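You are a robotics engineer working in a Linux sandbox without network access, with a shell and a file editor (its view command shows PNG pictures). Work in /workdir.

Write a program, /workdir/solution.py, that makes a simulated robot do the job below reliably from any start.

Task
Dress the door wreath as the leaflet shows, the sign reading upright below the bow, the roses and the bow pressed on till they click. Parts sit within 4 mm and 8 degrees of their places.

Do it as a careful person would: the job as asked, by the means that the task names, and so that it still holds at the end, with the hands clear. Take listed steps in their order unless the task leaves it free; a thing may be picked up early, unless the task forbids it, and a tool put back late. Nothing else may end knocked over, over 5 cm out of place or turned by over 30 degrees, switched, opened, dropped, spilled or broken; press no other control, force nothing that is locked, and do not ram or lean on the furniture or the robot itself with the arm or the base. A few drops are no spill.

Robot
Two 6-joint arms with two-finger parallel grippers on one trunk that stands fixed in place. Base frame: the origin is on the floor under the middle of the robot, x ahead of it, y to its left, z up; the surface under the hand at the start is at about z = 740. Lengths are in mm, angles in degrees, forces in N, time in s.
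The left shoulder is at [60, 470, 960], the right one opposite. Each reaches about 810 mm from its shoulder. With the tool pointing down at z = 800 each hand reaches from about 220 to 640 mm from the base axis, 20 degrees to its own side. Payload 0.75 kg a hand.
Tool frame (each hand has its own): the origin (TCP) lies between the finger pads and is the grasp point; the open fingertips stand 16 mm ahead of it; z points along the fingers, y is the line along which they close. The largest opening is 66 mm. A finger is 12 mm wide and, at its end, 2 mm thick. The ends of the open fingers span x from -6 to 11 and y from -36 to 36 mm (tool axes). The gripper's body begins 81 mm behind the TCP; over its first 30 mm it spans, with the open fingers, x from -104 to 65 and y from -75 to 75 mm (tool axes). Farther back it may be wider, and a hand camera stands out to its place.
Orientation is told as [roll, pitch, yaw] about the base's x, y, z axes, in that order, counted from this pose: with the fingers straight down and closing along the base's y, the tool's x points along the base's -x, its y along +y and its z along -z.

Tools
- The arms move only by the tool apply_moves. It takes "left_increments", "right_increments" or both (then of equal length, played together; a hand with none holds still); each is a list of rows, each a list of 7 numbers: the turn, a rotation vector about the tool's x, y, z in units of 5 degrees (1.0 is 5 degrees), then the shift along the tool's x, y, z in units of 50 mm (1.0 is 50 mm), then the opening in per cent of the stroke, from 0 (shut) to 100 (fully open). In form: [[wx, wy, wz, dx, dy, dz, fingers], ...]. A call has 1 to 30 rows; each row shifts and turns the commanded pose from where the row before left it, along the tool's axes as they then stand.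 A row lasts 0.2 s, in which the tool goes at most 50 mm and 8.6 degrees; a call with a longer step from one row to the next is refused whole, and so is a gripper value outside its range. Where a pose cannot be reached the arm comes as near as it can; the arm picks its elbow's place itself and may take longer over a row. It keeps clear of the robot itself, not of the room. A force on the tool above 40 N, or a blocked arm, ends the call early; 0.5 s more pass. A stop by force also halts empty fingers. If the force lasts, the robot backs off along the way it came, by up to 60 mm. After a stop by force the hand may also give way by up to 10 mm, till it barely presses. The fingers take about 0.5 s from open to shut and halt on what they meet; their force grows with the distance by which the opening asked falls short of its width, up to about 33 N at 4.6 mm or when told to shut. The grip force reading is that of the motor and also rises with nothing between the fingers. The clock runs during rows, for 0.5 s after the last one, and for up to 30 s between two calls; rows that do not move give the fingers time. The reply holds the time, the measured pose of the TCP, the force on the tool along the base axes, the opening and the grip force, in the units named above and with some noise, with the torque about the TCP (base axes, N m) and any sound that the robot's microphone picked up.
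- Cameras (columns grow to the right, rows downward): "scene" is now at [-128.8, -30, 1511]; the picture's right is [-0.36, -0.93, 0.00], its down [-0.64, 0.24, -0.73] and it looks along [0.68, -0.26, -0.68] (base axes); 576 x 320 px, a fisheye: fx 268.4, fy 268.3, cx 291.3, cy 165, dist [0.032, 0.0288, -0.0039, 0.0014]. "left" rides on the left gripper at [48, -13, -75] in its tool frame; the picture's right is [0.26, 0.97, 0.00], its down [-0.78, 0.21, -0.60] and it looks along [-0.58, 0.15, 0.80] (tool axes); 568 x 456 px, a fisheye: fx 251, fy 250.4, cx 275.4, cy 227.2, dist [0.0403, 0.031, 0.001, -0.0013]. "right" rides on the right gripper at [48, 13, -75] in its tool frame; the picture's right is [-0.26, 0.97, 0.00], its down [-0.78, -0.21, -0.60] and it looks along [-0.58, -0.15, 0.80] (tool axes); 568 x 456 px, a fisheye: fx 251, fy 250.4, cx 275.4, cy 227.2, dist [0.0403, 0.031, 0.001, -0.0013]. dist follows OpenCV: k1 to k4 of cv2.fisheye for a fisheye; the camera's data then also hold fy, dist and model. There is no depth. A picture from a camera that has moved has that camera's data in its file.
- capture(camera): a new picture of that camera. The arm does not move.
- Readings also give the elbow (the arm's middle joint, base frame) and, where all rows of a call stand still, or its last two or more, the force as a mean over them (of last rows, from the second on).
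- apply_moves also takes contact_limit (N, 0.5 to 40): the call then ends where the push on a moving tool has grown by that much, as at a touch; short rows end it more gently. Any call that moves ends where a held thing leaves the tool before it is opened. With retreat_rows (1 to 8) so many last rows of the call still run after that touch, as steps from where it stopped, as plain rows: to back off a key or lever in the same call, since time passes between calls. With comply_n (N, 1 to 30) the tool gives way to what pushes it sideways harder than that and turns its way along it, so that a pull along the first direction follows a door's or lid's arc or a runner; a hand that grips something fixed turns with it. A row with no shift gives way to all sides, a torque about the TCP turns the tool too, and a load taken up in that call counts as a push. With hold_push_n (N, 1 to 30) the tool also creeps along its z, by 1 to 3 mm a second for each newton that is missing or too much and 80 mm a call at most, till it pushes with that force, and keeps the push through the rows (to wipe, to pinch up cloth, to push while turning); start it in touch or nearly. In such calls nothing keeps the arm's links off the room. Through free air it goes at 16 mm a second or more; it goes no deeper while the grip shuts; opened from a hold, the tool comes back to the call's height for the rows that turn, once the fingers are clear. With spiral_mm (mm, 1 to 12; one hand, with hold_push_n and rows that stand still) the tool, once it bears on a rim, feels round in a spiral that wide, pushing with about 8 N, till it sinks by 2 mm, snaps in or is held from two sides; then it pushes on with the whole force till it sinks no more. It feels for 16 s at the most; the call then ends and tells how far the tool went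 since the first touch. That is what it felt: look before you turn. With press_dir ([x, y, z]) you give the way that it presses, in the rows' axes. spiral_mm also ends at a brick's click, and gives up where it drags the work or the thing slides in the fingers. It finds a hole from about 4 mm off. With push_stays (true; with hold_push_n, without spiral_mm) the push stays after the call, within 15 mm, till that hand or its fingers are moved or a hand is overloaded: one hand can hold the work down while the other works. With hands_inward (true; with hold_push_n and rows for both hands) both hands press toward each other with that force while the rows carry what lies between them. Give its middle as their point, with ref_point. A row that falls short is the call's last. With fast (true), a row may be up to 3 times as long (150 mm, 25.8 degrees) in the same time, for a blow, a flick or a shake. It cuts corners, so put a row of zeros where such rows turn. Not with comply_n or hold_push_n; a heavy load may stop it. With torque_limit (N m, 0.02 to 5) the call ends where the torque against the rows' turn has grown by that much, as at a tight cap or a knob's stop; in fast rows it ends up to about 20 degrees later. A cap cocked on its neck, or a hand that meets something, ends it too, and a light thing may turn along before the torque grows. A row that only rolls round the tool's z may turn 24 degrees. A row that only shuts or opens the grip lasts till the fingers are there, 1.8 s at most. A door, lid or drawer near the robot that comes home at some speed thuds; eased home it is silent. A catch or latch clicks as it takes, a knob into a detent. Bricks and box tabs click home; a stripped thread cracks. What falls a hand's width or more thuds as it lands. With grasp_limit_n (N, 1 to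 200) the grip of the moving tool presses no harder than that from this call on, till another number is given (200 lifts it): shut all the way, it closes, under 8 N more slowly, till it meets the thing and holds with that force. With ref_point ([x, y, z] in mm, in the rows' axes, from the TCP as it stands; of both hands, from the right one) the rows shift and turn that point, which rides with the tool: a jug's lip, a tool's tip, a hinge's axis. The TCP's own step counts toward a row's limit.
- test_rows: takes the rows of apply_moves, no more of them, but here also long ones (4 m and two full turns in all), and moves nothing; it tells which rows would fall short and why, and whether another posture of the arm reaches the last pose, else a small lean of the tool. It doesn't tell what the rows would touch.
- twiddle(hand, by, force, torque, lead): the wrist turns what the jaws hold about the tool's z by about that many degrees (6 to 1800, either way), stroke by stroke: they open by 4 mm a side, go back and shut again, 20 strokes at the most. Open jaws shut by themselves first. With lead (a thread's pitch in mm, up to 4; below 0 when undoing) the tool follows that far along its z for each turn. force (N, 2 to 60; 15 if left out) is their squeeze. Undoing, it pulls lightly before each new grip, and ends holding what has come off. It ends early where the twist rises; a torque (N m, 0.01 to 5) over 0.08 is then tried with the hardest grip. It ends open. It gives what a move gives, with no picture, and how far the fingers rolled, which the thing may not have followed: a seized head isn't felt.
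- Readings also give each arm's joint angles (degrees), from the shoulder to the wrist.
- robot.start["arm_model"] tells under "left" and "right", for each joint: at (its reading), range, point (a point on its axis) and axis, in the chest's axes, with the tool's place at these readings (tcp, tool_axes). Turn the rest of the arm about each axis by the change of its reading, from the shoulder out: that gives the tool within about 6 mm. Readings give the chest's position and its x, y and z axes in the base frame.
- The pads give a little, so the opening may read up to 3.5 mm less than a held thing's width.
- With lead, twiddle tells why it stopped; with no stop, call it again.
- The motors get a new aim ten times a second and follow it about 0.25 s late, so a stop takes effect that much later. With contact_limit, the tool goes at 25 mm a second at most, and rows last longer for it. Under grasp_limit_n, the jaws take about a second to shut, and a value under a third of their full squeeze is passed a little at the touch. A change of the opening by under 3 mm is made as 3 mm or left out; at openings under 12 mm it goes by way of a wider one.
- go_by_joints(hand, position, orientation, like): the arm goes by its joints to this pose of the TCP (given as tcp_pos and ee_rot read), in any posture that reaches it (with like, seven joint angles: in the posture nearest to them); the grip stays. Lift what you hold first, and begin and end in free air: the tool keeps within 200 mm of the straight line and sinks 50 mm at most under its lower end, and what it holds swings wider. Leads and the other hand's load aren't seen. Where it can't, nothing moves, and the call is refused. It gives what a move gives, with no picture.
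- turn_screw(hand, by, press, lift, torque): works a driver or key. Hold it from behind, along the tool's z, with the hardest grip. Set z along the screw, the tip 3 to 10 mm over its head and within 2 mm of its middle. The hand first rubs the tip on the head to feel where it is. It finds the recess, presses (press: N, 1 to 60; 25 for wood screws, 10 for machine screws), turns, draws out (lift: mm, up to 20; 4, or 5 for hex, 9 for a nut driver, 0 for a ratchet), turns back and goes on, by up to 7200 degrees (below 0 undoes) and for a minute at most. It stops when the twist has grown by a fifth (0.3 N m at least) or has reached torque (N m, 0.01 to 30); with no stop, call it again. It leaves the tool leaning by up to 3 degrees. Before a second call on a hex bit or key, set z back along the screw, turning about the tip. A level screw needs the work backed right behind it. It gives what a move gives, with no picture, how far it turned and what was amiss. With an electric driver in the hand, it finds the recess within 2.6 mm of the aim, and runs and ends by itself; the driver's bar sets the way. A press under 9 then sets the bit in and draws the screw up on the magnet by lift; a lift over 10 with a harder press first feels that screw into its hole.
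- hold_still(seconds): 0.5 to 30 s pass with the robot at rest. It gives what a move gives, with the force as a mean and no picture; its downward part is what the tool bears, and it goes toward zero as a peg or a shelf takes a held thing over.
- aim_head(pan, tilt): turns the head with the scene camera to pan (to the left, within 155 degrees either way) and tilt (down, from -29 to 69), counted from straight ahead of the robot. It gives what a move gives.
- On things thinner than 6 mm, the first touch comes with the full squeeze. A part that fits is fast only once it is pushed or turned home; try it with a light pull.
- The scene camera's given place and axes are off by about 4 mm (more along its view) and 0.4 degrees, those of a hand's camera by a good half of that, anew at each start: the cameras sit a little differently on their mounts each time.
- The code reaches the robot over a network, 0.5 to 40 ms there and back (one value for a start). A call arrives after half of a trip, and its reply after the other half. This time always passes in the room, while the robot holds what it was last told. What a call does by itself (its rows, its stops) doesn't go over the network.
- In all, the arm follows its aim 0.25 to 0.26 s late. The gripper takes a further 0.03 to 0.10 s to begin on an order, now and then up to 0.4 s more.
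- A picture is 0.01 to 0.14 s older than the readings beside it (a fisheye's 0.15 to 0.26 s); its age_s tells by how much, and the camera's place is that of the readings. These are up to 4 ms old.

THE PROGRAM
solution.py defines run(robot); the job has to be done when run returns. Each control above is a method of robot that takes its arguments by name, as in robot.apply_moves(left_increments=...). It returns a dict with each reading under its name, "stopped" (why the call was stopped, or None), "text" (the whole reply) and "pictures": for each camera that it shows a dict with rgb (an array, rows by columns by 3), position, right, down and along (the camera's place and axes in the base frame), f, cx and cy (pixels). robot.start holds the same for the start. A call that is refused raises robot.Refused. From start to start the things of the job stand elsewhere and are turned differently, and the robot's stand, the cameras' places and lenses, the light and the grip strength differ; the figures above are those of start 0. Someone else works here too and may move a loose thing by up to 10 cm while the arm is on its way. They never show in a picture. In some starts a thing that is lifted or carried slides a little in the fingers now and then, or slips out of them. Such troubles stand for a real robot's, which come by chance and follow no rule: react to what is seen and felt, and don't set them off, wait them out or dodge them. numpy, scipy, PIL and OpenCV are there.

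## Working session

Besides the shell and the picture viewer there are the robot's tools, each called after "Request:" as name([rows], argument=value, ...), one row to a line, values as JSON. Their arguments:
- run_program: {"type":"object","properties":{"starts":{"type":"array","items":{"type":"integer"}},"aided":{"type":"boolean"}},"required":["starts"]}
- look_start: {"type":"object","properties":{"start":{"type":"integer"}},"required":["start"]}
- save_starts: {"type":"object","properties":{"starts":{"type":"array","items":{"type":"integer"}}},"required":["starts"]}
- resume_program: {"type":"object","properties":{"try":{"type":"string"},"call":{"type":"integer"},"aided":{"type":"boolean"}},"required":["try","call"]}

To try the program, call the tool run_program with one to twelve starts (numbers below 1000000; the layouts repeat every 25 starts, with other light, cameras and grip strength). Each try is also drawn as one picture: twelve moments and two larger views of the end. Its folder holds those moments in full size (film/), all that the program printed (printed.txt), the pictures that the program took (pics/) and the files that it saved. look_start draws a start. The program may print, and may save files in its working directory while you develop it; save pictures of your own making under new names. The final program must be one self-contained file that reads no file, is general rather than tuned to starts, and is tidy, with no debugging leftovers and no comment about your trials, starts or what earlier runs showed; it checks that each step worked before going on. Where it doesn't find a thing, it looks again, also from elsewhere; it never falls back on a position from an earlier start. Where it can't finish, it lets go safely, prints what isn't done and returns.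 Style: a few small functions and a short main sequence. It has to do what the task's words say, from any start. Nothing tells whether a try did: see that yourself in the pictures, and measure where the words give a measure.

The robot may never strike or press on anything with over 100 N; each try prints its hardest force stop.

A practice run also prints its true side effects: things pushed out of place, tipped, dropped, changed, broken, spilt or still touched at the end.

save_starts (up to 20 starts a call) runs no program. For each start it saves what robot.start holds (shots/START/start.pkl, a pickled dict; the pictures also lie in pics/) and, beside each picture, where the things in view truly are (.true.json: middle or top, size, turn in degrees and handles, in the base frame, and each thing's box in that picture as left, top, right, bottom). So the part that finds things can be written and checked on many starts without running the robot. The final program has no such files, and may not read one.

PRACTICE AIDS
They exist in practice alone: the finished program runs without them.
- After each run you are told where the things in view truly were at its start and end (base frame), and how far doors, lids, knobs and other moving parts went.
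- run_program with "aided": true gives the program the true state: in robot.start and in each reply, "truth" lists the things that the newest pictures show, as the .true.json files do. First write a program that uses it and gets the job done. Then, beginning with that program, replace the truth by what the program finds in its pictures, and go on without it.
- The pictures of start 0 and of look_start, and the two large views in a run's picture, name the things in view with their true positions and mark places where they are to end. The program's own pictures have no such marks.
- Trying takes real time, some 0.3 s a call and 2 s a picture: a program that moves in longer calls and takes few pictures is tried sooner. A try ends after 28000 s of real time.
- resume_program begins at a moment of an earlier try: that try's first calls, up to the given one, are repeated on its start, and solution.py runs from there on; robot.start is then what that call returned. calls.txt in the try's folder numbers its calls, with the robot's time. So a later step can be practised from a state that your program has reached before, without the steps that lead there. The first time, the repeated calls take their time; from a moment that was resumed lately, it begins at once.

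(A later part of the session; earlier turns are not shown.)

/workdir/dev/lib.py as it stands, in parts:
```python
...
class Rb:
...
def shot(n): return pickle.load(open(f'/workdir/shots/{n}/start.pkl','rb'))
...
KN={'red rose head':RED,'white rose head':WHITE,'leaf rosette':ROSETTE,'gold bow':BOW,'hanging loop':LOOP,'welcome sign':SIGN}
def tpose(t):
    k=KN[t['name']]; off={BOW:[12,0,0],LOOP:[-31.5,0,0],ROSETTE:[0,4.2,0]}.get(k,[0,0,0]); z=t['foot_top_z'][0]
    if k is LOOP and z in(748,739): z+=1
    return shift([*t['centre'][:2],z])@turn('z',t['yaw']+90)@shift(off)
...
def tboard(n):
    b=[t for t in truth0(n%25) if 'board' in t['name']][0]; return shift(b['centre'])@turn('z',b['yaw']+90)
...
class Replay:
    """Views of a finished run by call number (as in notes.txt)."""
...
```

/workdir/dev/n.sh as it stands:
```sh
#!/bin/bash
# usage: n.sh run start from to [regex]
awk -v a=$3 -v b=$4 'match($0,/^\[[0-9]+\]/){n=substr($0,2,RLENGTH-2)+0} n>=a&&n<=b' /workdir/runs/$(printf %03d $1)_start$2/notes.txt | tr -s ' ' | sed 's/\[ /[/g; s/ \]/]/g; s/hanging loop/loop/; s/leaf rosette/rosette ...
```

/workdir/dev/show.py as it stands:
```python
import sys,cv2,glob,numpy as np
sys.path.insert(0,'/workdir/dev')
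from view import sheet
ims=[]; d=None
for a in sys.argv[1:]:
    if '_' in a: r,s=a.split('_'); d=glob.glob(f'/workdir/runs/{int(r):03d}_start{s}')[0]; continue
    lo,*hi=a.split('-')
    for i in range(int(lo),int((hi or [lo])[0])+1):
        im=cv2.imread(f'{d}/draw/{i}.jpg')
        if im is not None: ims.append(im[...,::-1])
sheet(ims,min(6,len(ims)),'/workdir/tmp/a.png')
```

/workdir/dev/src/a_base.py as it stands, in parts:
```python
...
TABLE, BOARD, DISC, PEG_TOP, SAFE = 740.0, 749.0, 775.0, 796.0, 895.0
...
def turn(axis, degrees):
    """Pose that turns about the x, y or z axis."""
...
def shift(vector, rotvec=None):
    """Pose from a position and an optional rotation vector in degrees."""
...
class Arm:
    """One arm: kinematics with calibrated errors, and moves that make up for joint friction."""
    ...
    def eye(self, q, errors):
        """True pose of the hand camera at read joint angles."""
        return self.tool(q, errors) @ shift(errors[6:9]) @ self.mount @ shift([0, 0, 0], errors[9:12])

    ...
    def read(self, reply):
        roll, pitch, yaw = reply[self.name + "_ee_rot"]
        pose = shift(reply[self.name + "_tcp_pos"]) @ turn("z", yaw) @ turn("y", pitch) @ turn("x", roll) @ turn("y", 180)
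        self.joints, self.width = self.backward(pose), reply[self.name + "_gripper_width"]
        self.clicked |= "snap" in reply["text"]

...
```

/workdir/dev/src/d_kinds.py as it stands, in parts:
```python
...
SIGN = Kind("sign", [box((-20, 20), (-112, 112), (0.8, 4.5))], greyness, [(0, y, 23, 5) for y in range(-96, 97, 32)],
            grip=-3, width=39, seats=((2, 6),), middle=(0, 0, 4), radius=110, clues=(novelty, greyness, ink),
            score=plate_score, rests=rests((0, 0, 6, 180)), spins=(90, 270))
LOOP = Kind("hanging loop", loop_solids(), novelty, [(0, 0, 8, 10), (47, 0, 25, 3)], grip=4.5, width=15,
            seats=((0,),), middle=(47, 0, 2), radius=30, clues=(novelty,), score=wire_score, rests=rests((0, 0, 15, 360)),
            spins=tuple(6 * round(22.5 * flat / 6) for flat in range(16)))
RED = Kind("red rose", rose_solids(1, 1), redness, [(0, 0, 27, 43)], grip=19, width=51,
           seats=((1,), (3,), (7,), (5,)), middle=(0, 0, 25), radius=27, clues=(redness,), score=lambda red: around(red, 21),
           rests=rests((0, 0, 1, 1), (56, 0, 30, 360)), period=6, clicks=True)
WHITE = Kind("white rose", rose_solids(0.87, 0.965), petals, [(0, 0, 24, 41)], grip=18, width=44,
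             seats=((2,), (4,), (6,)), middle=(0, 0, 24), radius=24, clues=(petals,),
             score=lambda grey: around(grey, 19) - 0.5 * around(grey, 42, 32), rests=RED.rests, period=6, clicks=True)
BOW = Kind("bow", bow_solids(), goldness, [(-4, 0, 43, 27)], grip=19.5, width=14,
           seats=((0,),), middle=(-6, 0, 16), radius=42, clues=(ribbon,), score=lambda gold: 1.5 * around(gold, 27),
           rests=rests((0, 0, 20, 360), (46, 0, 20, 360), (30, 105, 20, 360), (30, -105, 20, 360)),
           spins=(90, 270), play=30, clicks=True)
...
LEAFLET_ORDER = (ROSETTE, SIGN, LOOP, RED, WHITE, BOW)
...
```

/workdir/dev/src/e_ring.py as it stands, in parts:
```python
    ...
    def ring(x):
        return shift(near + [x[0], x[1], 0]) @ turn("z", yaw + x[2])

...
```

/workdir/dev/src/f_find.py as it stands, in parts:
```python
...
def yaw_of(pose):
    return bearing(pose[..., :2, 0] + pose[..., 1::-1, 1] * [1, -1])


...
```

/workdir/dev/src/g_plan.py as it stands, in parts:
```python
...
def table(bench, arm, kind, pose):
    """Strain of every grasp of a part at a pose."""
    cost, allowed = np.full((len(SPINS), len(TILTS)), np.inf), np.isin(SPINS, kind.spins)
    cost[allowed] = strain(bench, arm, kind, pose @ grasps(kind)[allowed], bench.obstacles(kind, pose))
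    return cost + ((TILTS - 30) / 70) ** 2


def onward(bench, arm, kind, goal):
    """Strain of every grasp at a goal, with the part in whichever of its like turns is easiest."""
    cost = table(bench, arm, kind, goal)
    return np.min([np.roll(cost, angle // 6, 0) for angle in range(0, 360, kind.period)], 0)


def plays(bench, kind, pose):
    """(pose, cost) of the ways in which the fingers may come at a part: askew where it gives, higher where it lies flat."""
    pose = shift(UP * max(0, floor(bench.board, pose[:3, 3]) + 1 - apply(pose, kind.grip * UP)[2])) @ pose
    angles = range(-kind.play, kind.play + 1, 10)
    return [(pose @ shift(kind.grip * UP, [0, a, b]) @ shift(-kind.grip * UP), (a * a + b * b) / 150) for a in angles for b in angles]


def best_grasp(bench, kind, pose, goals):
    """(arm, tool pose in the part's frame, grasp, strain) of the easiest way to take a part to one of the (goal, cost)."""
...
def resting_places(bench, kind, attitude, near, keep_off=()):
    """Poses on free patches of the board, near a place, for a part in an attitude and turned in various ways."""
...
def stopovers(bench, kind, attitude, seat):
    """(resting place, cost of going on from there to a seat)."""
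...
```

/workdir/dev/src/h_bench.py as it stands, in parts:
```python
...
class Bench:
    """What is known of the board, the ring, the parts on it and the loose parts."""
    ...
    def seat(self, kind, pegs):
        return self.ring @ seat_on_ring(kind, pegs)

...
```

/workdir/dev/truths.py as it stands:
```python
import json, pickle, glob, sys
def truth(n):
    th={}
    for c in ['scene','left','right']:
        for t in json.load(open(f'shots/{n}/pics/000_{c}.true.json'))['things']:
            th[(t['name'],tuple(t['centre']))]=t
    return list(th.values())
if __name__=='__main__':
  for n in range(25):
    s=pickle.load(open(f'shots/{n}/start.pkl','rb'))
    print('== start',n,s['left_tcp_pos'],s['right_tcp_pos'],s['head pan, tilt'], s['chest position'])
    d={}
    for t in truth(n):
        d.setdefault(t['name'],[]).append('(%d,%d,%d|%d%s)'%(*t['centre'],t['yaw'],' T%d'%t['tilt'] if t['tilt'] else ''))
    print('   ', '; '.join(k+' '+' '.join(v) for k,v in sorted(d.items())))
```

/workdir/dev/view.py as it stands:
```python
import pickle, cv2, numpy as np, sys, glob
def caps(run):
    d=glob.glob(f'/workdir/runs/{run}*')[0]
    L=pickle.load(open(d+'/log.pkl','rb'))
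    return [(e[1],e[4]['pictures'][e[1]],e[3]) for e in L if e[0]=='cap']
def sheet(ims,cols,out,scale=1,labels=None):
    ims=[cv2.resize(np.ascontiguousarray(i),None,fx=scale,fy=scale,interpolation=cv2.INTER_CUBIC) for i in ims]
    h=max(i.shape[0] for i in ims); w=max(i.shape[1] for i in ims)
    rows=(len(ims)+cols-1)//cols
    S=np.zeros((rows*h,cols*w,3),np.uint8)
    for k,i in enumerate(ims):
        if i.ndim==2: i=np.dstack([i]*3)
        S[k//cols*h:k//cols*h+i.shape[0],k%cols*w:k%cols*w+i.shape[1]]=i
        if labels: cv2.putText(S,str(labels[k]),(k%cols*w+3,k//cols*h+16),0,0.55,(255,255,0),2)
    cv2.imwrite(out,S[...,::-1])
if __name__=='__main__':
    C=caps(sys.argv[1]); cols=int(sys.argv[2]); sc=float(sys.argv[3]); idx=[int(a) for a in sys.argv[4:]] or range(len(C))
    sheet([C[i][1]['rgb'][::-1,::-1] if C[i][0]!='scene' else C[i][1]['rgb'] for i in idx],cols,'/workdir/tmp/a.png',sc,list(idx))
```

```bash
cd /workdir; W=175 dev/n.sh 24 3 0 760 | grep -v "in_hand\|settle"
```

```text
[5] scene [483 82 775] 0.18
[47] scene [483 82 775] 0.18
[47] calibrate right [0.4 0.5 -0.6 -0.7 2 -2.6 1.1 0.6 -0 -0.2 -0 -0.1 -0.1 -0.3 -0.1] [0.6 0.7 0.6 0.6 0.6 0.7 0.6 0.6 0.6] [483.3 81.5 775]
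[91] scene [483 82 775] 0.18
[91] calibrate left [0.6 0.4 -0.6 0 -0.9 -0.1 -1.8 0.5 -2.3 -0 -0.1 -0.1 -0.1 -0.1 -0.2] [0.7 0.7 0.6 0.7 0.6 0.6 0.7 0.7 0.7] [491 75.8 775]
[128] board [488.5 80.8 749] 0.04
[128] ring 0.66 [484 81.9 775] 0.1 [0.7 0.4 0] ringerr [-6 1.9] 0.1 #1
[128] note right [('red', 587, -401, 0.98), ('red', 338, -227, 0.98), ('red', 359, -107, 0.97), ('red', 470, -191, 0.97), ('bow', 635, -260, 0.99), ('whi', 437, -413, 0.82), (
[128] ring 0.7 [483.9 80.8 774.4] -0.0 [-0.1 -1.1 -0.6] ringerr [-6.1 0.8] -0.0 #2
[128] note left [('lea', 665, 430, 0.84), ('lea', 638, 310, 0.82), ('lea', 494, 295, 0.78), ('lea', 482, 442, 0.76), ('sig', 371, 346, 1.0), ('han', 326, 463, 0.43)]
[128] pull 4 [-70 0.1 0] left 1.65
[133] ring 0.64 [483.2 81.4 775.1] 0.0 [-0.7 0.6 0.7] ringerr [-6.8 1.4] 0.0 #3
[140] grab peg 4.1 [-0.2 -0.3 -0.2] [49.5 36.9 85.6 -0.6 48.7 1.8]
[156] ring 0.7 [414.9 81.9 774.9] -0.9 [1.7 0.5 -0.2] ringerr [-6.1 0.9] 0.1 #4
[156] pull 6 [-0.7 -45 0] right 1.75
[162] ring 0.61 [415.2 81.9 775.1] -0.9 [0.3 -0 0.3] ringerr [-5.8 0.9] 0.1 #5
[169] grab peg 3.9 [0.5 1.1 1.2] [51.5 44.4 71.5 1.4 46.8 1.3]
[185] ring 0.66 [411.1 39.5 775.1] 0.2 [-3.4 2.6 -0.1] ringerr [-6.9 1.5] 0.2 #6
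[185] reach rosette (5,) left [0.9436226860906649, 1.0680621622919462]
[204] ring 0.68 [411.4 39.1 774.4] 0.3 [0.3 -0.4 -0.7] ringerr [-6.6 1.1] 0.3 #7
[204] note left [('lea', 665, 433, 0.84), ('lea', 638, 310, 0.82), ('lea', 494, 298, 0.79), ('lea', 482, 442, 0.77), ('sig', 371, 346, 1.0)]
[218] inspect rosette 0.57 [492.8 296.4 749.3] 0 3 parterr [-7.1 1.3 0.3] T 0 yaw 0 #10
[218] plan rosette 1 left 2.1
[225] last look rosette 0.59 [-0.6 0 0.9] parterr [-7.8 1.3 1.3] T 0 yaw 0 #11
[229] grab rosette 14.1 [-1.4 1.2 0.2] [23.5 35.3 96.5 -8.7 41 38.8]
[232] goal 0 1.3
[234] >> ['heard: thud'] stopped in row 17 (left hand): the held thing left the tool; the commanded pose is now the measured one
[234] TROUBLE the left arm stopped short: stopped in row 17 (left hand): the held thing left the tool; the commanded pose is now the measured one
[240] reach rosette (5,) left [1.0899673404247858, 1.246585541101184]
[258] ring 0.68 [411.2 39 774.4] 0.3 [-0.2 -0.1 0.1] ringerr [-6.8 1] 0.3 #13
[258] note left [('lea', 665, 430, 0.85), ('lea', 638, 310, 0.83), ('lea', 482, 442, 0.76), ('lea', 389, 1, 0.56), ('sig', 371, 346, 0.99)]
[272] inspect rosette 0.55 [635.2 309.2 749.3] 0 36 parterr [-7.2 0.8 0.3] T 0 yaw 0 #16
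[272] plan rosette 1 left 2.4
[279] last look rosette 0.57 [-0.4 0 1.1] parterr [-7.7 0.8 1.5] T 0 yaw 0 #17
[285] grab rosette 14.1 [-0.6 1.2 -1.8] [15.8 51.9 65.3 -2.2 44 4.8]
[288] goal 0 1.7
[292] ring 0.57 [410.6 39.2 775.5] 0.2 [-0.6 0.2 1.1] ringerr [-7.4 1.2] 0.2 #20
[296] aim 0.6 [0.4 -0.2 -0] ringerr [-7.2 1.2] 0.3 parterr [-7 1.7 0.7] T 1 yaw 0 #22
[300] hover [-0.3 0.3 24.9] [61 42 73 -6 47 16] TRUE [0.7 0 25] tilt 1 yaw 0
[301] sink 1.46
[302] slide 0 [0.7 -0.2 1.2]
[322] ring 0.6 [411.7 38.7 775.3] 0.9 [0.8 -0.5 -0.2] ringerr [-6.3 1.7] -0.1 #23
[322] check rosette 0.44 [0.1 -0.1 0.1] 0.5 -2.3 ringerr [-6.3 1.7] -0.1 parterr [-6.9 1.6 0.3] T 0 yaw 0 #26
[322] reach rosette (7,) left [1.221254086487772, 1.5684058597693515]
[341] ring 0.68 [411.8 38.1 774.5] 0.9 [0.1 -0.5 -0.8] ringerr [-6.2 1.1] -0.1 #27
[341] note left [('lea', 665, 433, 0.84), ('lea', 482, 442, 0.78), ('sig', 371, 343, 0.99), ('bow', 359, 25, 0.55), ('han', 326, 460, 0.42)]
[355] inspect rosette 0.56 [480.5 441.1 749.4] 0 -16 parterr [-7.6 1.1 0.4] T 0 yaw 0 #30
[355] plan rosette 1 left 2.9
[362] last look rosette 0.57 [-0.2 -0.1 0.5] parterr [-7.9 1 1] T 0 yaw 0 #31
[368] grab rosette 14.7 [0.5 -0.4 0.7] [19.5 37.8 99.7 -42.9 58 127.9]
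[371] goal 0 1.4
[375] ring 0.62 [411.9 38.4 775.3] 0.6 [0.2 0.3 0.8] ringerr [-6.1 1.4] -0.4 #34
[378] aim 0.64 [0.1 0 -0.2] ringerr [-6.2 1.3] -0.2 parterr [-8 1.6 1.5] T 1 yaw 1 #36
[384] hover [-0.4 0.2 25.6] [51 51 62 -10 34 16] TRUE [0.5 -0.9 25] tilt 0 yaw -1
[385] sink 6.08
[389] aim 0.59 [0.1 -0.1 -0] ringerr [-6.3 1] -0.0 parterr [-7.7 0.8 3.7] T 5 yaw 1 #38
[392] hover [-0.3 0.2 25.4] [51 51 61 -10 35 17] TRUE [2.5 -1.9 22] tilt 4 yaw -1
[393] sink -0.56
[394] slide 0 [0.4 -0.6 1.9]
[413] ring 0.65 [414.7 36 775.1] 1.1 [3 -2 -0.1] ringerr [-6.3 1] 0.1 #39
[413] check rosette 0.49 [-0.5 0.3 0.5] 0.3 -2.5 ringerr [-6.3 1] 0.1 parterr [-6.2 1.4 -0.1] T 0 yaw 0 #42
[413] reach rosette (3,) left [1.2755394845488777, 0.7494838868465962]
[431] ring 0.67 [414.8 35.6 774.1] 1.1 [0.1 -0.4 -0.9] ringerr [-6.2 0.6] 0.1 #43
[431] note left [('lea', 665, 433, 0.84), ('sig', 371, 346, 1.0), ('bow', 362, 25, 0.56), ('han', 326, 460, 0.44)]
[445] inspect rosette 0.52 [660.2 430.2 749.2] 0 26 parterr [-7.1 1.3 0.2] T 0 yaw 0 #46
[445] plan rosette 1 left 2.8
[452] last look rosette 0.1 [1.4 2.9 0.1] parterr [40.3 22.2 0.3] T 0 yaw -5 #47
[452] TROUBLE the rosette is no longer where it was
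[459] reach rosette (3,) left [1.739537785485111, 1.0968416731851138]
[477] ring 0.67 [414.9 35.5 774.3] 1.1 [0.1 -0.1 0.1] ringerr [-6.1 0.5] 0.1 #48
[477] note left [('lea', 617, 412, 0.81), ('lea', 389, 1, 0.63), ('sig', 371, 343, 0.99), ('han', 326, 463, 0.42)]
[491] inspect rosette 0.53 [614.5 412 749.3] 0 27 parterr [-6.8 1.1 0.3] T 0 yaw 0 #51
[491] plan rosette 1 left 2.1
[498] last look rosette 0.54 [-0.4 0 1.2] parterr [-7.2 1.2 1.5] T 0 yaw 0 #52
[505] grab rosette 15.1 [-0.5 -0.5 -0.5] [5.9 50.1 67 0.7 53.9 -3.3]
[508] goal 0 1.1
[512] ring 0.56 [414 35.8 775] 1.1 [-0.9 0.4 0.7] ringerr [-7 0.8] 0.1 #55
[515] aim 0.59 [0.1 -0 -0.4] ringerr [-6.9 0.8] 0.1 parterr [-7.5 1.8 1.4] T 1 yaw 0 #57
[518] hover [0.2 0.3 26.2] [52 28 98 -5 46 21] TRUE [0.5 -0.9 25] tilt 0 yaw 0
[519] sink 0.05
[520] slide 0 [1 -0.2 2.1]
[540] ring 0.58 [415.3 35.7 774.2] 1.1 [1.2 -0.1 -0.3] ringerr [-5.7 1.7] 0.1 #58
[540] check rosette 0.46 [-0.9 0.3 0.5] 0.0 0.2 ringerr [-5.7 1.7] 0.1 parterr [-6.2 1.8 -0.3] T 0 yaw 0 #61
[540] reach rosette (1,) left [2.947059927921897, 1.135382351755502]
[559] ring 0.65 [415.3 35 774.3] 1.1 [0 -0.7 0.1] ringerr [-5.7 1] 0.1 #62
[559] note left [('sig', 371, 346, 1.0), ('bow', 362, 25, 0.56)]
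[578] ring 0.6 [415.1 35.8 775.1] 1.1 [-0.2 0.9 0.9] ringerr [-5.9 1.8] 0.1 #63
[578] note right [('red', 470, -191, 0.98), ('red', 338, -227, 0.97), ('red', 587, -401, 0.97), ('red', 362, -107, 0.95), ('lea', 386, 4, 0.8), ('bow', 635, -260, 1.05), ('whi
[597] ring 0.66 [415.4 35.3 774.5] 1.1 [0.3 -0.6 -0.6] ringerr [-5.6 1.3] 0.1 #64
[597] note left [('lea', 389, 1, 0.62), ('sig', 371, 346, 0.98)]
[611] inspect rosette 0.24 [367.4 -5.3 761.6] 16 49 parterr [-22.7 -4.4 19.6] T 17 yaw -36 #67
[626] inspect rosette 0.2 [368.5 107.3 739.9] 20 37 parterr [19.9 3.7 -35.1] T 0 yaw 36 #70
[641] inspect rosette 0.21 [502 -14.1 750.6] 14 39 parterr [8.6 21.3 -24.4] T 0 yaw -32 #73
[659] ring 0.61 [415.5 35.9 775.3] 1.1 [0.1 0.6 0.7] ringerr [-5.5 1.9] 0.1 #74
[659] note right [('red', 590, -404, 0.98), ('red', 362, -107, 0.98), ('red', 467, -191, 0.98), ('red', 338, -227, 0.97), ('lea', 386, 7, 0.77), ('bow', 632, -260, 1.01), ('wh
[678] ring 0.67 [415.4 35.1 774.2] 1.1 [-0.2 -0.9 -1] ringerr [-5.6 1.1] 0.1 #75
[678] note left [('lea', 368, 16, 0.57), ('sig', 371, 346, 1.0)]
[692] inspect rosette 0.5 [382.1 -0.3 758] 18 12 parterr [-7.9 0.6 16] T 17 yaw -1 #78
[692] plan rosette 1 left 3.5
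[699] last look rosette 0.49 [-0.2 -0.3 1.1] parterr [-8.1 0.4 17.1] T 17 yaw -1 #79
[704] grab rosette 14.7 [-0.6 -1.3 2] [49.6 55.8 54 13.1 69.1 92.9]
[707] goal 0 1.0
[711] ring 0.39 [484.7 102.4 774.9] 22.3 [69.3 67.4 0.7] ringerr [-6.3 1.4] 0.3 #82
[714] aim 0.39 [-0.2 -0.1 0.5] ringerr [-6.5 1.3] 0.3 parterr [-11.1 1.8 40] T 50 yaw -17 #84
[724] hover [-0.1 -1 25] [30 45 66 -1 66 15]
[725] sink 10.58
[731] aim 0.32 [0.5 -1.8 -0] ringerr [-6.4 1.7] 0.1 parterr [-8.4 1.1 14.2] T 16 yaw -12 #86
[736] hover [-0.4 0.3 25.2] [32 46 64 -4 68 18]
[737] sink 9.48
[741] aim 0.29 [0.4 -0.7 0.4] ringerr [-7.3 1.1] 0.9 parterr [-5.9 1 2.9] T 2 yaw -12 #88
[745] hover [-0.3 0.3 26.8] [31 44 67 -2 65 16] TRUE [-5.1 1 26] tilt 1 yaw 13
[746] sink 9.21
[750] aim 0.29 [-0.2 -0.3 0.3] ringerr [-8.4 1.7] 1.0 parterr [-6 -0.2 2.6] T 1 yaw -9 #90
[753] hover [0.6 0.3 25.5] [31 45 66 -3 66 14] TRUE [-2.9 4.8 24] tilt 1 yaw 10
[754] sink 9.69
[758] aim 0.32 [0.4 -0.1 -0.2] ringerr [-8.2 1.7] 0.9 parterr [-7.8 0.4 1.1] T 1 yaw -6 #92
```

```bash
cd /workdir; grep -H "left the tool" runs/*/notes.txt | grep -v TROUBLE | cut -c1-150; grep -H "no longer" runs/*/notes.txt | cut -c1-150;  python3 dev/show.py 24_3 76-87; W=175 dev/n.sh 24 3 760 1400 | grep -v "in_hand\|settle" | head -90
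```

```text
runs/023_start3/notes.txt:[296]    >> [] stopped in row 15 (right hand): the held thing left the tool; the commanded pose is now the measured one
runs/023_start8/notes.txt:[584]    >> [] stopped in row 6 (right hand): the held thing left the tool; the commanded pose is now the measured one
runs/024_start3/notes.txt:[234]    >> ['heard: thud'] stopped in row 17 (left hand): the held thing left the tool; the commanded pose is now the measu
runs/024_start3/notes.txt:[452] TROUBLE the leaf rosette is no longer where it was
[761] hover [-0.3 -0.5 26.8] [31 46 63 -3 68 10] TRUE [-1.7 -1.4 27] tilt 1 yaw 6
[762] sink 0.92
[763] slide 0 [0.6 1 -0.1]
[783] ring 0.43 [486.3 99.1 775.1] 21.1 [1.5 -0.5 -1] ringerr [-6.7 1.1] 0.1 #93
[783] check rosette 0.49 [0.3 0.3 -0.2] 0.6 7.3 ringerr [-6.7 1.1] 0.1 parterr [-6.9 0.9 -0] T 0 yaw 0 #96
[783] plan rosette 1 left 2.0
[790] last look rosette 0.52 [-0.2 0.2 1.2] parterr [-7.1 1.1 1.2] T 0 yaw 0 #97
[793] grab rosette 14.1 [-2.3 -1 -1.2] [31 41.4 79.4 -1.9 45.1 6.5]
[796] goal 0 1.1
[800] ring 0.35 [485.8 96.8 774.8] 21.5 [-0.5 -2.4 -0.3] ringerr [-6.2 0.8] 0.5 #100
[803] aim 0.29 [0 -0 -0.2] ringerr [-6.1 0.7] 0.5 parterr [-7 1.4 1.3] T 1 yaw 1 #102
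[805] hover [0.5 0.1 26] [31 40 77 -0 50 2] TRUE [0.6 0.3 24] tilt 1 yaw 0
[806] sink -0.03
[807] slide 0 [0.2 0.5 1.1]
[827] ring 0.44 [486 98.4 775.1] 20.9 [0.1 1.7 0.6] ringerr [-7 1.4] -0.1 #103
[827] check rosette 0.5 [-0.5 0.1 -0.2] 0.2 -1.4 ringerr [-7 1.4] -0.1 parterr [-7 1 -0.1] T 0 yaw 0 #106
[827] reach sign (2, 6) left [inf, 0.4422325221938333]
[846] ring 0.44 [486.4 98 775.4] 20.9 [0.4 -0.4 0.2] ringerr [-6.6 1] -0.1 #107
[846] note left [('sig', 371, 346, 1.01)]
[860] inspect sign 0.73 [373.3 346.6 758.5] 1 0 parterr [-6.7 1.6 -0.5] T 0 yaw 0 #110
[860] plan sign 1 left 1.7
[867] last look sign 0.79 [-0.5 -0.1 0.5] parterr [-7.3 1.5 -0] T 0 yaw 0 #111
[875] grab sign 39.1 [-0.4 0.3 1.4] [12.9 21.1 125.1 27.5 34.4 -99.8]
[878] goal 0 0.4
[882] ring 0.43 [486.3 98.1 775.1] 20.9 [-0.2 0.1 -0.3] ringerr [-6.7 1.1] -0.1 #114
[886] aim 0.47 [-0.1 0.1 0.3] ringerr [-6.8 1.2] -0.1 parterr [-7.5 1.5 1.3] T 1 yaw 0 #116
[889] hover [0.4 0.1 25.9] [38 45 68 9 56 -36] TRUE [1 -1 25] tilt 0 yaw 0
[890] sink 1.79
[891] slide 0 [2.5 -2.2 10.8]
[893] slide 90 [1.6 -1.8 10]
[895] slide 180 [0.8 -2 9.7]
[897] slide 270 [2.5 -4.2 9.3]
[899] slide 360 [2 -2.6 9]
[904] aim 0.34 [0 -0.1 0.2] ringerr [-9.8 3] -0.2 parterr [-7.3 1.4 -1.3] T 0 yaw 0 #118
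[907] hover [0.3 -0.7 26.2] [38 46 66 9 56 -35] TRUE [-1 -1 28] tilt 0 yaw 0
[908] sink 1.68
[909] slide 0 [0.7 -0.4 8]
[911] slide 90 [-0.4 0.7 8]
[913] slide 180 [-0.7 -0.1 7.7]
[915] slide 270 [2.9 -1.9 7.7]
[917] slide 360 [1 -0.9 7.3]
[922] aim 0.45 [2.7 -2.3 -0.2] ringerr [-7.1 1.8] 0.2 parterr [-7.4 1.5 -1.7] T 0 yaw -1 #120
[932] hover [-0.5 -0.7 27.1] [38 45 67 9 56 -35] TRUE [-2 2 28] tilt 0 yaw 0
[933] sink 1.77
[934] slide 0 [0.1 -2.5 8.5]
[936] slide 90 [-0.5 -0 8]
[938] slide 180 [-0.9 -0.6 7.7]
[940] slide 270 [0.1 -1.3 7.9]
[942] slide 360 [0.4 -0.7 7]
[947] aim 0.31 [-0 -0.3 0] ringerr [-5.1 -2.6] 0.3 parterr [-6.4 0.4 -1.6] T 0 yaw 0 #122
[952] hover [0.6 -0 26.1] [38 47 65 9 57 -35] TRUE [4 -1 28] tilt 0 yaw 0
[953] sink 6.14
[958] aim 0.43 [-1.2 3.4 -0.1] ringerr [-7.3 1.9] -0.0 parterr [-6.5 0.3 -1.3] T 0 yaw -1 #124
[961] hover [-0.3 0 25.2] [38 45 68 9 55 -35] TRUE [-3 0 26] tilt 0 yaw 0
[962] sink 2.64
[963] slide 0 [2.4 -1.4 9.3]
[965] slide 90 [1.5 2.2 8.8]
[967] slide 180 [3.3 1.2 8.8]
[969] slide 270 [5 -0.3 8.8]
[971] slide 360 [5.1 -0.6 9]
[977] aim 0.43 [1.2 -0.2 0] ringerr [-7.1 1.6] -0.0 parterr [-6.3 -0.3 0.1] T 1 yaw 0 #126
[983] hover [-0.2 -0.3 26.9] [38 47 65 10 57 -36] TRUE [2 -3 28] tilt 0 yaw 0
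[984] sink 0.55
[985] slide 0 [1.6 -0.4 9.1]
[987] slide 90 [0.4 1.6 8.6]
[989] slide 180 [1.4 -0.1 8.1]
[991] slide 270 [1.8 -0.2 6.7]
[993] slide 360 [1.2 0.1 6.6]
[999] aim 0.37 [0.6 -0.4 0.4] ringerr [-8.5 1.2] 0.2 parterr [-6.4 -1 -2.8] T 0 yaw 0 #128
[1001] hover [-0.5 -0.3 25.7] [37 45 69 10 55 -36] TRUE [-5 6 29] tilt 0 yaw 0
[1002] sink 5.19
[1003] slide 0 [3.3 -1.2 6.9]
[1005] slide 90 [2.5 0.5 6.7]
[1007] slide 180 [0.9 -0.4 6.7]
[1009] slide 270 [2 -1.7 6.1]
[1011] slide 360 [4.1 -1.7 6.4]
[1013] TROUBLE the sign would not go onto its peg
[1017] put back 0 inf [543.3 375.9 748.3]
[1040] reach sign (2, 6) left [inf, 0.4497718521093063]
[1058] ring 0.46 [489.4 102.9 774.6] 21.1 [-0.1 4.7 -1.1] ringerr [-5.6 0.9] 0.1 #130
[1058] note left [('sig', 539, 379, 0.71), ('han', 323, 460, 0.48)]
[1072] inspect sign 0.69 [545.6 377 750.1] 4 0 parterr [-6.4 2 1.1] T 0 yaw 0 #133
[1072] plan sign 1 None inf
[1072] plan sign 1 None inf
[1072] plan sign 1 None inf
[1072] TROUBLE the sign is out of reach
[1079] reach sign (2, 6) left [inf, 0.4450580100000065]
[1097] ring 0.44 [489.4 103.3 775.4] 21.0 [-0 0.4 0.7] ringerr [-5.6 1.3] 0.0 #134
[1097] note left [('sig', 542, 376, 0.66), ('han', 323, 460, 0.42)]
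[1111] inspect sign 0.68 [544.6 377.3 752.1] 6 0 parterr [-7.4 2.3 3.1] T 0 yaw 0 #137
```

View /workdir/tmp/a.png

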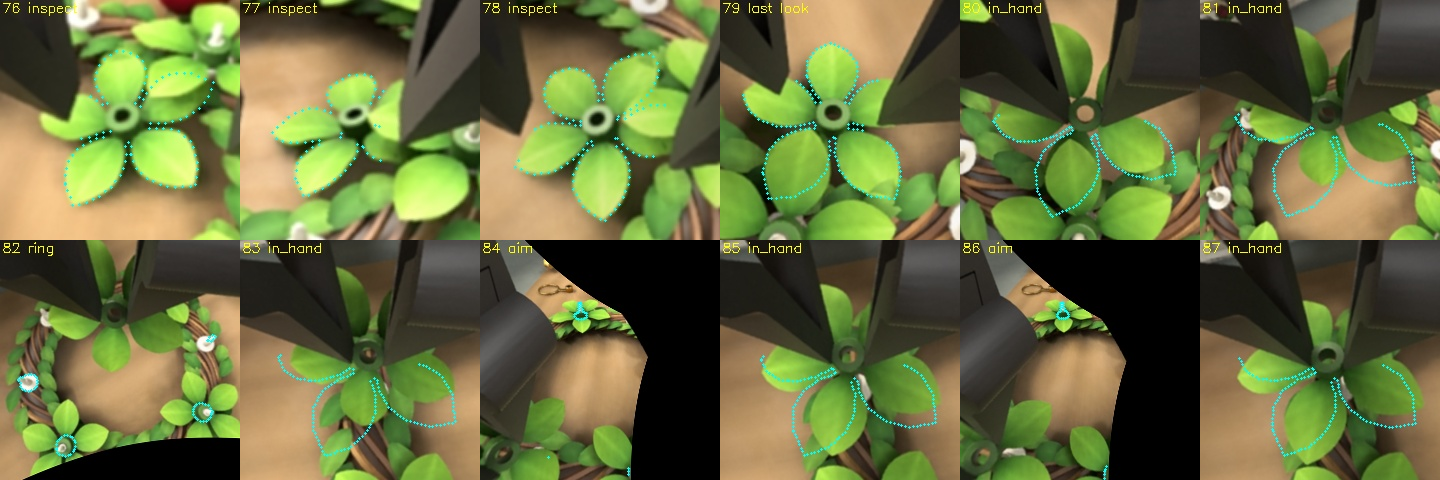

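```bash
cd /workdir; cat > tmp/r1.py <<'E'
exec(open('/workdir/dev/lib.py').read())
def mkbench(run,st,board,ring,placed):
    R=Replay(run,st); b=Bench.__new__(Bench); b.arms=[R.arms['right'],R.arms['left']]; b.board=shift([*board,BOARD]); b.ring=shift([*ring[:2],DISC])@turn('z',ring[2]); b.sightings=[]; b.blocked=[]
    b.placed=[(k,p) for k in LEAFLET_ORDER for p in k.seats][:placed]; return b
b=mkbench(24,3,(488.5,80.8),(489.4,102.9,21),4)
pose=shift([545.6,377,750.1])@turn('y',0)
for t in (0,4,-4):
  for ax in 'xy':
    p=pose@turn(ax,t); print(t,ax,[table(b,a,SIGN,aim).min() for a in b.arms for aim,_ in plays(b,SIGN,p)])
print(len(resting_places(b,SIGN,np.eye(4),np.array([330,0,749]))))
E
python3 tmp/r1.py; W=175 dev/n.sh 24 12 380 640 | grep -v "in_hand\|settle" | tail -32;  W=175 dev/n.sh 24 2 1260 1420 | grep -v "in_hand\|settle" | tail -12
```

```text
0 x [np.float64(inf), np.float64(2.106572546770112)]
0 y [np.float64(inf), np.float64(2.106572546770112)]
4 x [np.float64(inf), np.float64(2.099806565797015)]
4 y [np.float64(inf), np.float64(inf)]
-4 x [np.float64(inf), np.float64(2.215673894664826)]
-4 y [np.float64(inf), np.float64(inf)]
12
[467] last look rosette 0.58 [-0.5 0.1 0.8] parterr [-5.9 2.7 0.5] T 0 yaw 0 #61
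[471] grab rosette 15.0 [-1.5 -0.2 -1.8] [14.1 38.9 89.3 0.1 45.3 8.1]
[474] goal 0 1.4
[478] ring 0.44 [434.5 -5.8 775.2] 1.5 [-1.1 1 0.8] ringerr [-6.5 3.2] -0.5 #64
[481] aim 0.56 [-0.2 -1 0.2] ringerr [-6.4 2.6] -0.2 parterr [-6.1 3.7 1.9] T 1 yaw 0 #66
[489] hover [0.6 -0.4 26.1] [53 38 79 2 57 -3] TRUE [0.7 -1.5 25] tilt 1 yaw 0
[490] sink 1.02
[491] slide 0 [0.1 0.6 1]
[511] ring 0.6 [435.6 -6.9 775.1] 1.7 [1 -0.5 -0.3] ringerr [-5.4 3.1] -0.3 #67
[511] check rosette 0.49 [-0.2 -0.1 0.1] 0.2 0.2 ringerr [-5.4 3.1] -0.3 parterr [-6.1 2.8 0.2] T 0 yaw 0 #70
[511] reach rosette (1,) left [2.1836705216289323, 1.158831083799578]
[530] ring 0.68 [436.1 -7 774.4] 1.7 [0.5 -0.1 -0.7] ringerr [-4.9 3] -0.3 #71
[530] note left [('lea', 686, 336, 0.85), ('sig', 392, 255, 0.87), ('whi', 317, 117, 0.62)]
[544] inspect rosette 0.51 [681.9 336.7 748.8] 0 -15 parterr [-4.7 2.6 -0.2] T 0 yaw -1 #74
[544] plan rosette 1 left 2.9
[551] last look rosette 0.56 [-0.8 0.1 0.6] parterr [-5.5 2.7 0.4] T 0 yaw 0 #75
[554] grab rosette 14.1 [1.4 -0.2 0.3] [13.7 56 58.2 -6.8 40.2 18.5]
[557] goal 0 1.2
[561] ring 0.58 [435.6 -6.8 775.1] 1.8 [-0.5 0.3 0.7] ringerr [-5.4 3.2] -0.2 #78
[564] aim 0.6 [0 -0.1 -0.2] ringerr [-5.4 3.2] -0.2 parterr [-6.6 4.4 0.5] T 1 yaw -1 #80
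[572] hover [0.1 -0.1 26.6] [40 44 71 12 40 -23] TRUE [1.5 -0.6 26] tilt 0 yaw 0
[573] sink 0.39
[574] slide 0 [0 0.3 1.9]
[594] ring 0.66 [435.9 -6.8 774.8] 1.7 [0.3 0 0] ringerr [-5.1 3.2] -0.3 #81
[594] check rosette 0.5 [-0.2 0.3 -0.3] 0.3 0.1 ringerr [-5.1 3.2] -0.3 parterr [-5.3 2.7 -0.4] T 0 yaw 0 #84
[594] reach sign (2, 6) left [0.7019200032948061, 0.7878804656923002]
[613] ring 0.65 [436.5 -6.8 774.6] 1.5 [0.5 -0 -0.2] ringerr [-4.5 3.2] -0.5 #85
[613] note left [('sig', 392, 255, 0.87), ('whi', 317, 120, 0.62)]
[627] inspect sign 0.74 [392.6 256.8 758] 1 -1 parterr [-4.4 2.8 -1] T 0 yaw 0 #88
[627] plan sign 1 left 2.3
[634] last look sign 0.79 [-0.6 -0.3 0.4] parterr [-5.1 2.5 -0.6] T 0 yaw 0 #89
[640] grab sign 39.0 [0.7 0.1 0.4] [21.2 26.7 118 45.7 33.3 -104.2]
[1359] plan bow 61 right 20.0
[1359] plan bow 121 right 20.0
[1359] TROUBLE the bow is out of reach
[1366] reach bow (0,) right [1.039103734445339, 8.970711251262227]
[1384] ring 0.58 [421.7 -51 774.2] -1.1 [0.4 0.7 -0.8] ringerr [0.7 -3] -1.1 #206
[1384] note right [('bow', 712, -311, 0.93)]
[1397] inspect bow 0.52 [710.3 -302.8 740.7] 1 163 parterr [-2.3 -7.3 0.7] T 0 yaw 0 #209
[1397] plan bow 1 right 20.0
[1397] plan bow 61 right 20.0
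[1397] plan bow 121 right 20.0
[1397] TROUBLE the bow is out of reach
[1403] reach bow (0,) right [1.0479500140349343, 9.408007853548632]
```

```bash
cd /workdir; cat tmp/h10.py | head -40; cat dev/truths.py;  W=175 dev/n.sh 24 12 640 760 | grep -v "in_hand\|settle" | tail -14
```

```text
exec(open('/workdir/tmp/h9.py').read().split('def fit_held')[0])
def squeezed(kind, held, grasp):
    pinch = apply(held, (kind.grip+13*(kind.width>40))*UP); along = held[:3,:3] @ np.cross(UP, grasp[:3,1]); flat=along*[1,0,1]
    return shift(pinch*[1,0,1]) @ shift([0,0,0], np.degrees(np.cross(along, flat/norm(flat)))) @ shift(-pinch) @ held
def fit_held(V,k,held,sigma):
    up=held[:3,2]; along=np.cross([0,1,0],up); along/=norm(along); frame=shift(apply(held,(k.grip+13*(k.width>40))*UP)); frame[:3,:3]=np.c_[along,np.cross(up,along),up]
    return refine(V,k.solids,k.feature,held,np.array(sigma)/np.sqrt(len(V)),(8,5,3,3),frame)
for s in G:
    k=KK[s['kind']]; V=[tv(p) for p,_ in s['hand']]; C=[mkview(*p) for p,_ in s['close']]; P=[mkview(*p) for p,_ in s['pre']]
    def add(name,h): E.setdefault((k.name,name),[]).append(err(h,s['rel'],s['grasp'],k))
    p1,_=fitted(k,C,s['pose']); p=refine(P[1:],k.solids,k.feature,p1,[2,2,1,1,1,2],(12,8,5,3),shift(middle_of(k,p1)))[0]
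    h0=squeezed(k,inverse(s['closed'])@p,s['grasp']); W=[V[1],V[2],V[5]]; add('prior',h0)
    for sg in([1.5,1,1,3,1.2,3],[1,.7,.7,3,.7,2],[1,.5,.5,1.5,.7,1],[2,1,.5,4,.5,2]): add(str(sg),fit_held(W,k,h0,sg)[0])
    if k is BOW: print(s['n'],s['i'],E[k.name,'prior'][-1].round(1),E[k.name,str([1,.7,.7,3,.7,2])][-1].round(1))
for k in sorted(E): stats(k[0][:5]+' '+k[1].replace(' ',''),E[k])
import json, pickle, glob, sys
def truth(n):
    th={}
    for c in ['scene','left','right']:
        for t in json.load(open(f'shots/{n}/pics/000_{c}.true.json'))['things']:
            th[(t['name'],tuple(t['centre']))]=t
    return list(th.values())
if __name__=='__main__':
  for n in range(25):
    s=pickle.load(open(f'shots/{n}/start.pkl','rb'))
    print('== start',n,s['left_tcp_pos'],s['right_tcp_pos'],s['head pan, tilt'], s['chest position'])
    d={}
    for t in truth(n):
        d.setdefault(t['name'],[]).append('(%d,%d,%d|%d%s)'%(*t['centre'],t['yaw'],' T%d'%t['tilt'] if t['tilt'] else ''))
    print('   ', '; '.join(k+' '+' '.join(v) for k,v in sorted(d.items())))
[701] note right [('red', 587, -318, 0.98), ('red', 536, -504, 0.98), ('red', 455, -285, 0.97), ('red', 329, -132, 0.97), ('bow', 743, -309, 1.06), ('whi', 380, -459, 0.93), (
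[715] inspect loop 0.55 [628.2 -204.5 750.2] 2 -156 parterr [-5.6 2.7 2.2] T 1 yaw 0 #102
[715] plan loop 1 None inf
[715] plan loop 61 None inf
[715] plan loop 121 None inf
[715] TROUBLE the loop is out of reach
[722] reach loop (0,) right [1.7461959004992773, 1.8986643909085437]
[740] ring 0.69 [437 -6.5 775.9] 1.7 [-0.1 -0.1 0] ringerr [-5 2.5] -0.3 #103
[740] note right [('red', 587, -318, 0.98), ('red', 329, -132, 0.98), ('red', 536, -504, 0.97), ('red', 458, -285, 0.95), ('bow', 743, -318, 1.05), ('whi', 380, -459, 0.89), (
[754] inspect loop 0.53 [628.1 -204.3 750.8] 2 -156 parterr [-5.6 2.9 2.8] T 1 yaw 0 #106
[754] plan loop 1 None inf
[754] plan loop 61 None inf
[754] plan loop 121 None inf
[754] TROUBLE the loop is out of reach
```

```bash
cd /workdir; cat > tmp/r2.py <<'E'
exec(open('/workdir/dev/lib.py').read())
def truepose(t):
    k=KN[t['name']]; p=tpose(t)
    return k,p
def layout(n):
    T=truth0(n); b=Bench.__new__(Bench); b.arms=[Arm(Rb(shot(0)),a) for a in('right','left')]; b.board=tboard(n); b.board[2,3]=BOARD
    r=[t for t in T if 'vine' in t['name']][0]; b.ring=shift([*r['centre'][:2],DISC])@turn('z',r['yaw']+90); b.placed=[]; b.blocked=[]
    b.sightings=[(*truepose(t),1) for t in T if t['name'] in KN]; b.tilts=[t['tilt'] for t in T if t['name'] in KN]; return b
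if __name__=='__main__':
  for n in range(25):
    b=layout(n); row=[]
    for (k,p,_),tl in zip(b.sightings,b.tilts):
        c=[min(table(b,a,k,aim).min()+e for aim,e in plays(b,k,p)) for a in b.arms]
        if min(c)>5: row.append(f'{k.name[:3]}{p[:2,3].round()} yaw{yaw_of(p):.0f} T{tl} {min(c):.1f}')
    print(n,len(b.sightings),'board',b.board[:2,3],'ring',b.ring[:2,3],row)
E
time python3 tmp/r2.py
```

```text
0 14 board [495. -70.] ring [490. -70.] []
1 14 board [534.  27.] ring [562.  23.] ['bow[ 663. -382.] yaw154 T33 inf']
2 14 board [495. -70.] ring [490. -70.] ['bow[ 713. -295.] yaw163 T0 6.8']
3 14 board [495.  80.] ring [490.  80.] []
4 14 board [538. -65.] ring [533. -64.] []
5 14 board [495.  30.] ring [413.  27.] ['lea[618.  -7.] yaw-10 T0 7.5']
6 14 board [445.  80.] ring [440.  80.] []
7 14 board [495.  30.] ring [490.  30.] []
8 14 board [495.  38.] ring [490.  38.] []
9 14 board [495. -20.] ring [490. -20.] []
10 14 board [495. -20.] ring [490. -20.] []
11 14 board [495. -20.] ring [448. -31.] []
12 14 board [508. -13.] ring [503. -13.] ['bow[ 759. -319.] yaw-5 T0 15.9']
13 14 board [495. -20.] ring [490. -20.] []
14 14 board [495.  30.] ring [490.  30.] []
15 14 board [495.  80.] ring [490.  80.] ['bow[ 755. -236.] yaw-55 T0 10.5']
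16 14 board [445. 130.] ring [440. 130.] ['lea[731. 392.] yaw-160 T0 5.1']
17 14 board [445.  80.] ring [440.  80.] ['bow[ 708. -232.] yaw23 T0 12.2']
18 14 board [495. -70.] ring [490. -70.] []
19 14 board [445. 130.] ring [422. 130.] ['bow[ 694. -228.] yaw20 T0 8.9']
20 14 board [545. -20.] ring [540. -20.] ['bow[ 749. -394.] yaw-147 T0 8.5']
21 14 board [495.  30.] ring [422.  10.] []
22 14 board [495.  30.] ring [490.  30.] []
23 14 board [487. 128.] ring [516. 114.] []
24 14 board [495.  30.] ring [490.  30.] []
real	1m28.348s
user	1m25.452s
sys	0m2.943s
```

```bash
cd /workdir; W=400 dev/n.sh 24 12 0 760 "note|board" | sed -n '1,3p;$p'; python3 dev/show.py 24_12 100-102; cat > tmp/r3.py <<'E'
exec(open('/workdir/tmp/r2.py').read().split("if __name__")[0])
b=layout(12)
for k,p,_ in b.sightings: print(k.name,p[:3,3],round(yaw_of(p)))
E
python3 tmp/r3.py
```

```text
[128] board [503.1 -10.2 749] -0.9
[128] note right [('red', 590, -318, 0.98), ('red', 533, -504, 0.98), ('red', 329, -132, 0.97), ('red', 461, -285, 0.96), ('bow', 740, -315, 1.05), ('whi', 380, -459, 0.96), ('whi', 503, -174, 0.83), ('whi', 317, 84, 0.52), ('han', 587, -222, 1.19)]
[128] note left [('lea', 686, 336, 0.85), ('lea', 629, 204, 0.8), ('lea', 476, 228, 0.79), ('lea', 533, 354, 0.77), ('sig', 392, 255, 0.87), ('whi', 317, 120, 0.62), ('whi', 689, -102, 0.59)]
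[740] note right [('red', 587, -318, 0.98), ('red', 329, -132, 0.98), ('red', 536, -504, 0.97), ('red', 458, -285, 0.95), ('bow', 743, -318, 1.05), ('whi', 380, -459, 0.89), ('whi', 503, -174, 0.85), ('whi', 686, -195, 0.49), ('han', 584, -222, 1.15)]
leaf rosette [686.57 334.11 749.  ] -158
leaf rosette [631.29 199.84 749.  ] 24
leaf rosette [536.19 351.78 749.  ] -93
leaf rosette [480.87 226.11 749.  ] -12
sign [397. 254. 759.] -1
hanging loop [ 633.78 -207.19  749.  ] -156
red rose [ 332. -138.  749.] -75
red rose [ 458. -287.  749.] -1
red rose [ 590. -323.  749.] 149
red rose [ 539. -508.  740.] -47
white rose [309. 118. 740.] 83
white rose [ 505. -178.  749.] 174
white rose [ 386. -464.  740.] -63
bow [ 758.95 -319.05  740.  ] -5
```

View /workdir/tmp/a.png

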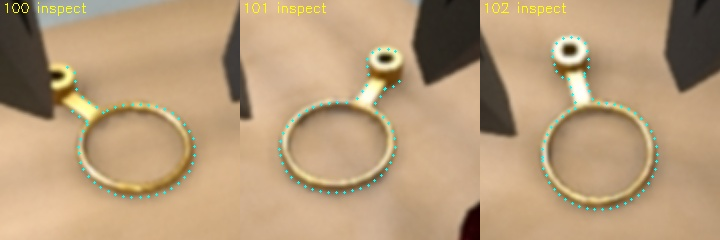

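```bash
cd /workdir; cat > tmp/r3.py <<'E'
exec(open('/workdir/tmp/r2.py').read().split("if __name__")[0])
b=layout(12); R=Replay(24,12); b.arms=[R.arms['right'],R.arms['left']]; b.board=shift([503.1,-10.2,749])@turn('z',-.9); b.ring=shift([437,-6.5,775.9])@turn('z',1.7)
b.placed=[(k,p) for k in LEAFLET_ORDER for p in k.seats][:5]
pose=shift([628.1,-204.3,750.8])@turn('z',-156)
b.sightings=[(k,shift([x,y,749]),s) for k,x,y,s in[(RED,587,-318,.98),(RED,329,-132,.98),(RED,536,-504,.97),(RED,458,-285,.95),(BOW,749,-318,1.05),(WHITE,380,-459,.89),(WHITE,503,-174,.85),(WHITE,317,120,.62)]]+[(LOOP,pose,1)]
print([table(b,a,LOOP,pose).min() for a in b.arms])
b.sightings[7]=(WHITE,shift([686,-195,749]),.49)
print([table(b,a,LOOP,pose).min() for a in b.arms])
E
python3 tmp/r3.py; W=400 dev/n.sh 24 12 0 760 "note" | cut -c1-330
```

```text
[np.float64(1.133770416140039), np.float64(inf)]
[np.float64(1.1398165738666404), np.float64(inf)]
[128] note right [('red', 590, -318, 0.98), ('red', 533, -504, 0.98), ('red', 329, -132, 0.97), ('red', 461, -285, 0.96), ('bow', 740, -315, 1.05), ('whi', 380, -459, 0.96), ('whi', 503, -174, 0.83), ('whi', 317, 84, 0.52), ('han', 587, -222, 1.19)]
[128] note left [('lea', 686, 336, 0.85), ('lea', 629, 204, 0.8), ('lea', 476, 228, 0.79), ('lea', 533, 354, 0.77), ('sig', 392, 255, 0.87), ('whi', 317, 120, 0.62), ('whi', 689, -102, 0.59)]
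[174] note left [('lea', 686, 336, 0.85), ('lea', 629, 204, 0.8), ('lea', 476, 228, 0.79), ('lea', 533, 354, 0.77), ('sig', 392, 255, 0.87), ('whi', 317, 120, 0.61), ('whi', 689, -102, 0.58)]
[256] note left [('lea', 686, 336, 0.85), ('lea', 626, 204, 0.8), ('lea', 533, 357, 0.76), ('sig', 392, 255, 0.87), ('whi', 317, 120, 0.62)]
[446] note left [('lea', 686, 336, 0.84), ('lea', 533, 357, 0.76), ('sig', 392, 255, 0.87), ('whi', 317, 120, 0.62)]
[530] note left [('lea', 686, 336, 0.85), ('sig', 392, 255, 0.87), ('whi', 317, 117, 0.62)]
[613] note left [('sig', 392, 255, 0.87), ('whi', 317, 120, 0.62)]
[701] note right [('red', 587, -318, 0.98), ('red', 536, -504, 0.98), ('red', 455, -285, 0.97), ('red', 329, -132, 0.97), ('bow', 743, -309, 1.06), ('whi', 380, -459, 0.93), ('whi', 503, -171, 0.88), ('whi', 689, -201, 0.43), ('han', 584, -222, 1.21)]
[740] note right [('red', 587, -318, 0.98), ('red', 329, -132, 0.98), ('red', 536, -504, 0.97), ('red', 458, -285, 0.95), ('bow', 743, -318, 1.05), ('whi', 380, -459, 0.89), ('whi', 503, -174, 0.85), ('whi', 686, -195, 0.49), ('han', 584, -222, 1.15)]
```

```bash
cd /workdir; cat >> tmp/r3.py <<'E'
a=b.arms[0]; seat=b.seat(LOOP,(0,))
T=table(b,a,LOOP,pose); print(np.isfinite(T).sum(), onward(b,a,LOOP,seat).min(), (T+onward(b,a,LOOP,seat)).min())
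S=stopovers(b,LOOP,np.eye(4),seat); print(len(S),[(p[:2,3].round(),round(yaw_of(p)),round(c,1)) for p,c in S[:12]])
print(best_grasp(b,LOOP,pose,[(seat,0)]+S)[-1])
for tl in('x','y'):
  for s in(2,-2): print(table(b,a,LOOP,pose@turn(tl,s)).min())
E
python3 tmp/r3.py; diff old/src_023/g_plan.py dev/src/g_plan.py; diff old/src_023/d_kinds.py dev/src/d_kinds.py
```

```text
[np.float64(1.133770416140039), np.float64(inf)]
[np.float64(1.1398165738666404), np.float64(inf)]
50 1.6847839333205197 inf
60 [(array([464., 195.]), 0, np.float64(4.6)), (array([471., 171.]), 30, np.float64(4.1)), (array([488., 154.]), 60, np.float64(4.2)), (array([511., 148.]), 90, np.float64(5.9)), (array([535., 154.]), 120, np.float64(5.3)), (array([552., 171.]), 150, 10), (array([558., 195.]), 180, 10), (array([552., 218.]), -150, 10), (array([535., 235.]), -120, np.float64(6.4)), (array([511., 242.]), -90, np.float64(3.9)), (array([488., 235.]), -60, np.float64(3.7)), (array([471., 218.]), -30, np.float64(3.8))]
inf
1.243732536871019
1.2374793601850074
1.1269336070079057
1.103948683397601
9c9
<     deep = 13 * (kind.width > 40)
---
>     deep = kind.pinch - kind.grip
11c11
<     return leaning((kind.grip + deep) * UP, SPINS[:, None], TILTS) @ shift(-points)
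---
>     return leaning(kind.pinch * UP, SPINS[:, None], TILTS) @ shift(-points)
91c91,92
<     room = gaps(places, np.r_[bench.obstacles(), np.reshape(keep_off, (-1, 4))]) - kind.radius - 25 * (kind is LOOP)
---
>     places = places[apply(inverse(bench.board), places)[:, 0] > -125]
>     room = gaps(places, np.r_[bench.obstacles(), np.reshape([*keep_off, *bench.blocked], (-1, 4))]) - kind.radius - 25 * (kind is LOOP)
48,50c48,49
<     """Ways to lie: for each tilt, given as (degrees, toward, step of yaw, period of yaw), all its yaws."""
<     return [turn("z", yaw + toward) @ turn("y", tilt) @ turn("z", -toward)
<             for tilt, toward, step, period in tilts for yaw in range(0, period, step)]
---
>     """Ways to lie: for each tilt, given as (degrees, toward, step of yaw, period of yaw), a stack of all its yaws."""
>     return [turn("z", np.arange(0, period, step) + toward) @ turn("y", tilt) @ turn("z", -toward) for tilt, toward, step, period in tilts]
72a72,76
>     @property
>     def pinch(self):
>         """Height at which the pads bear; a rose lies deeper between them than the flat parts do."""
>         return self.grip + 13 * (self.width > 40)
> 
81c85,86
<             seats=((0,),), middle=(47, 0, 2), radius=30, clues=(novelty,), score=wire_score, rests=rests((0, 0, 15, 360)))
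---
>             seats=((0,),), middle=(47, 0, 2), radius=30, clues=(novelty,), score=wire_score, rests=rests((0, 0, 15, 360)),
>             spins=tuple(6 * round(22.5 * flat / 6) for flat in range(16)))
```

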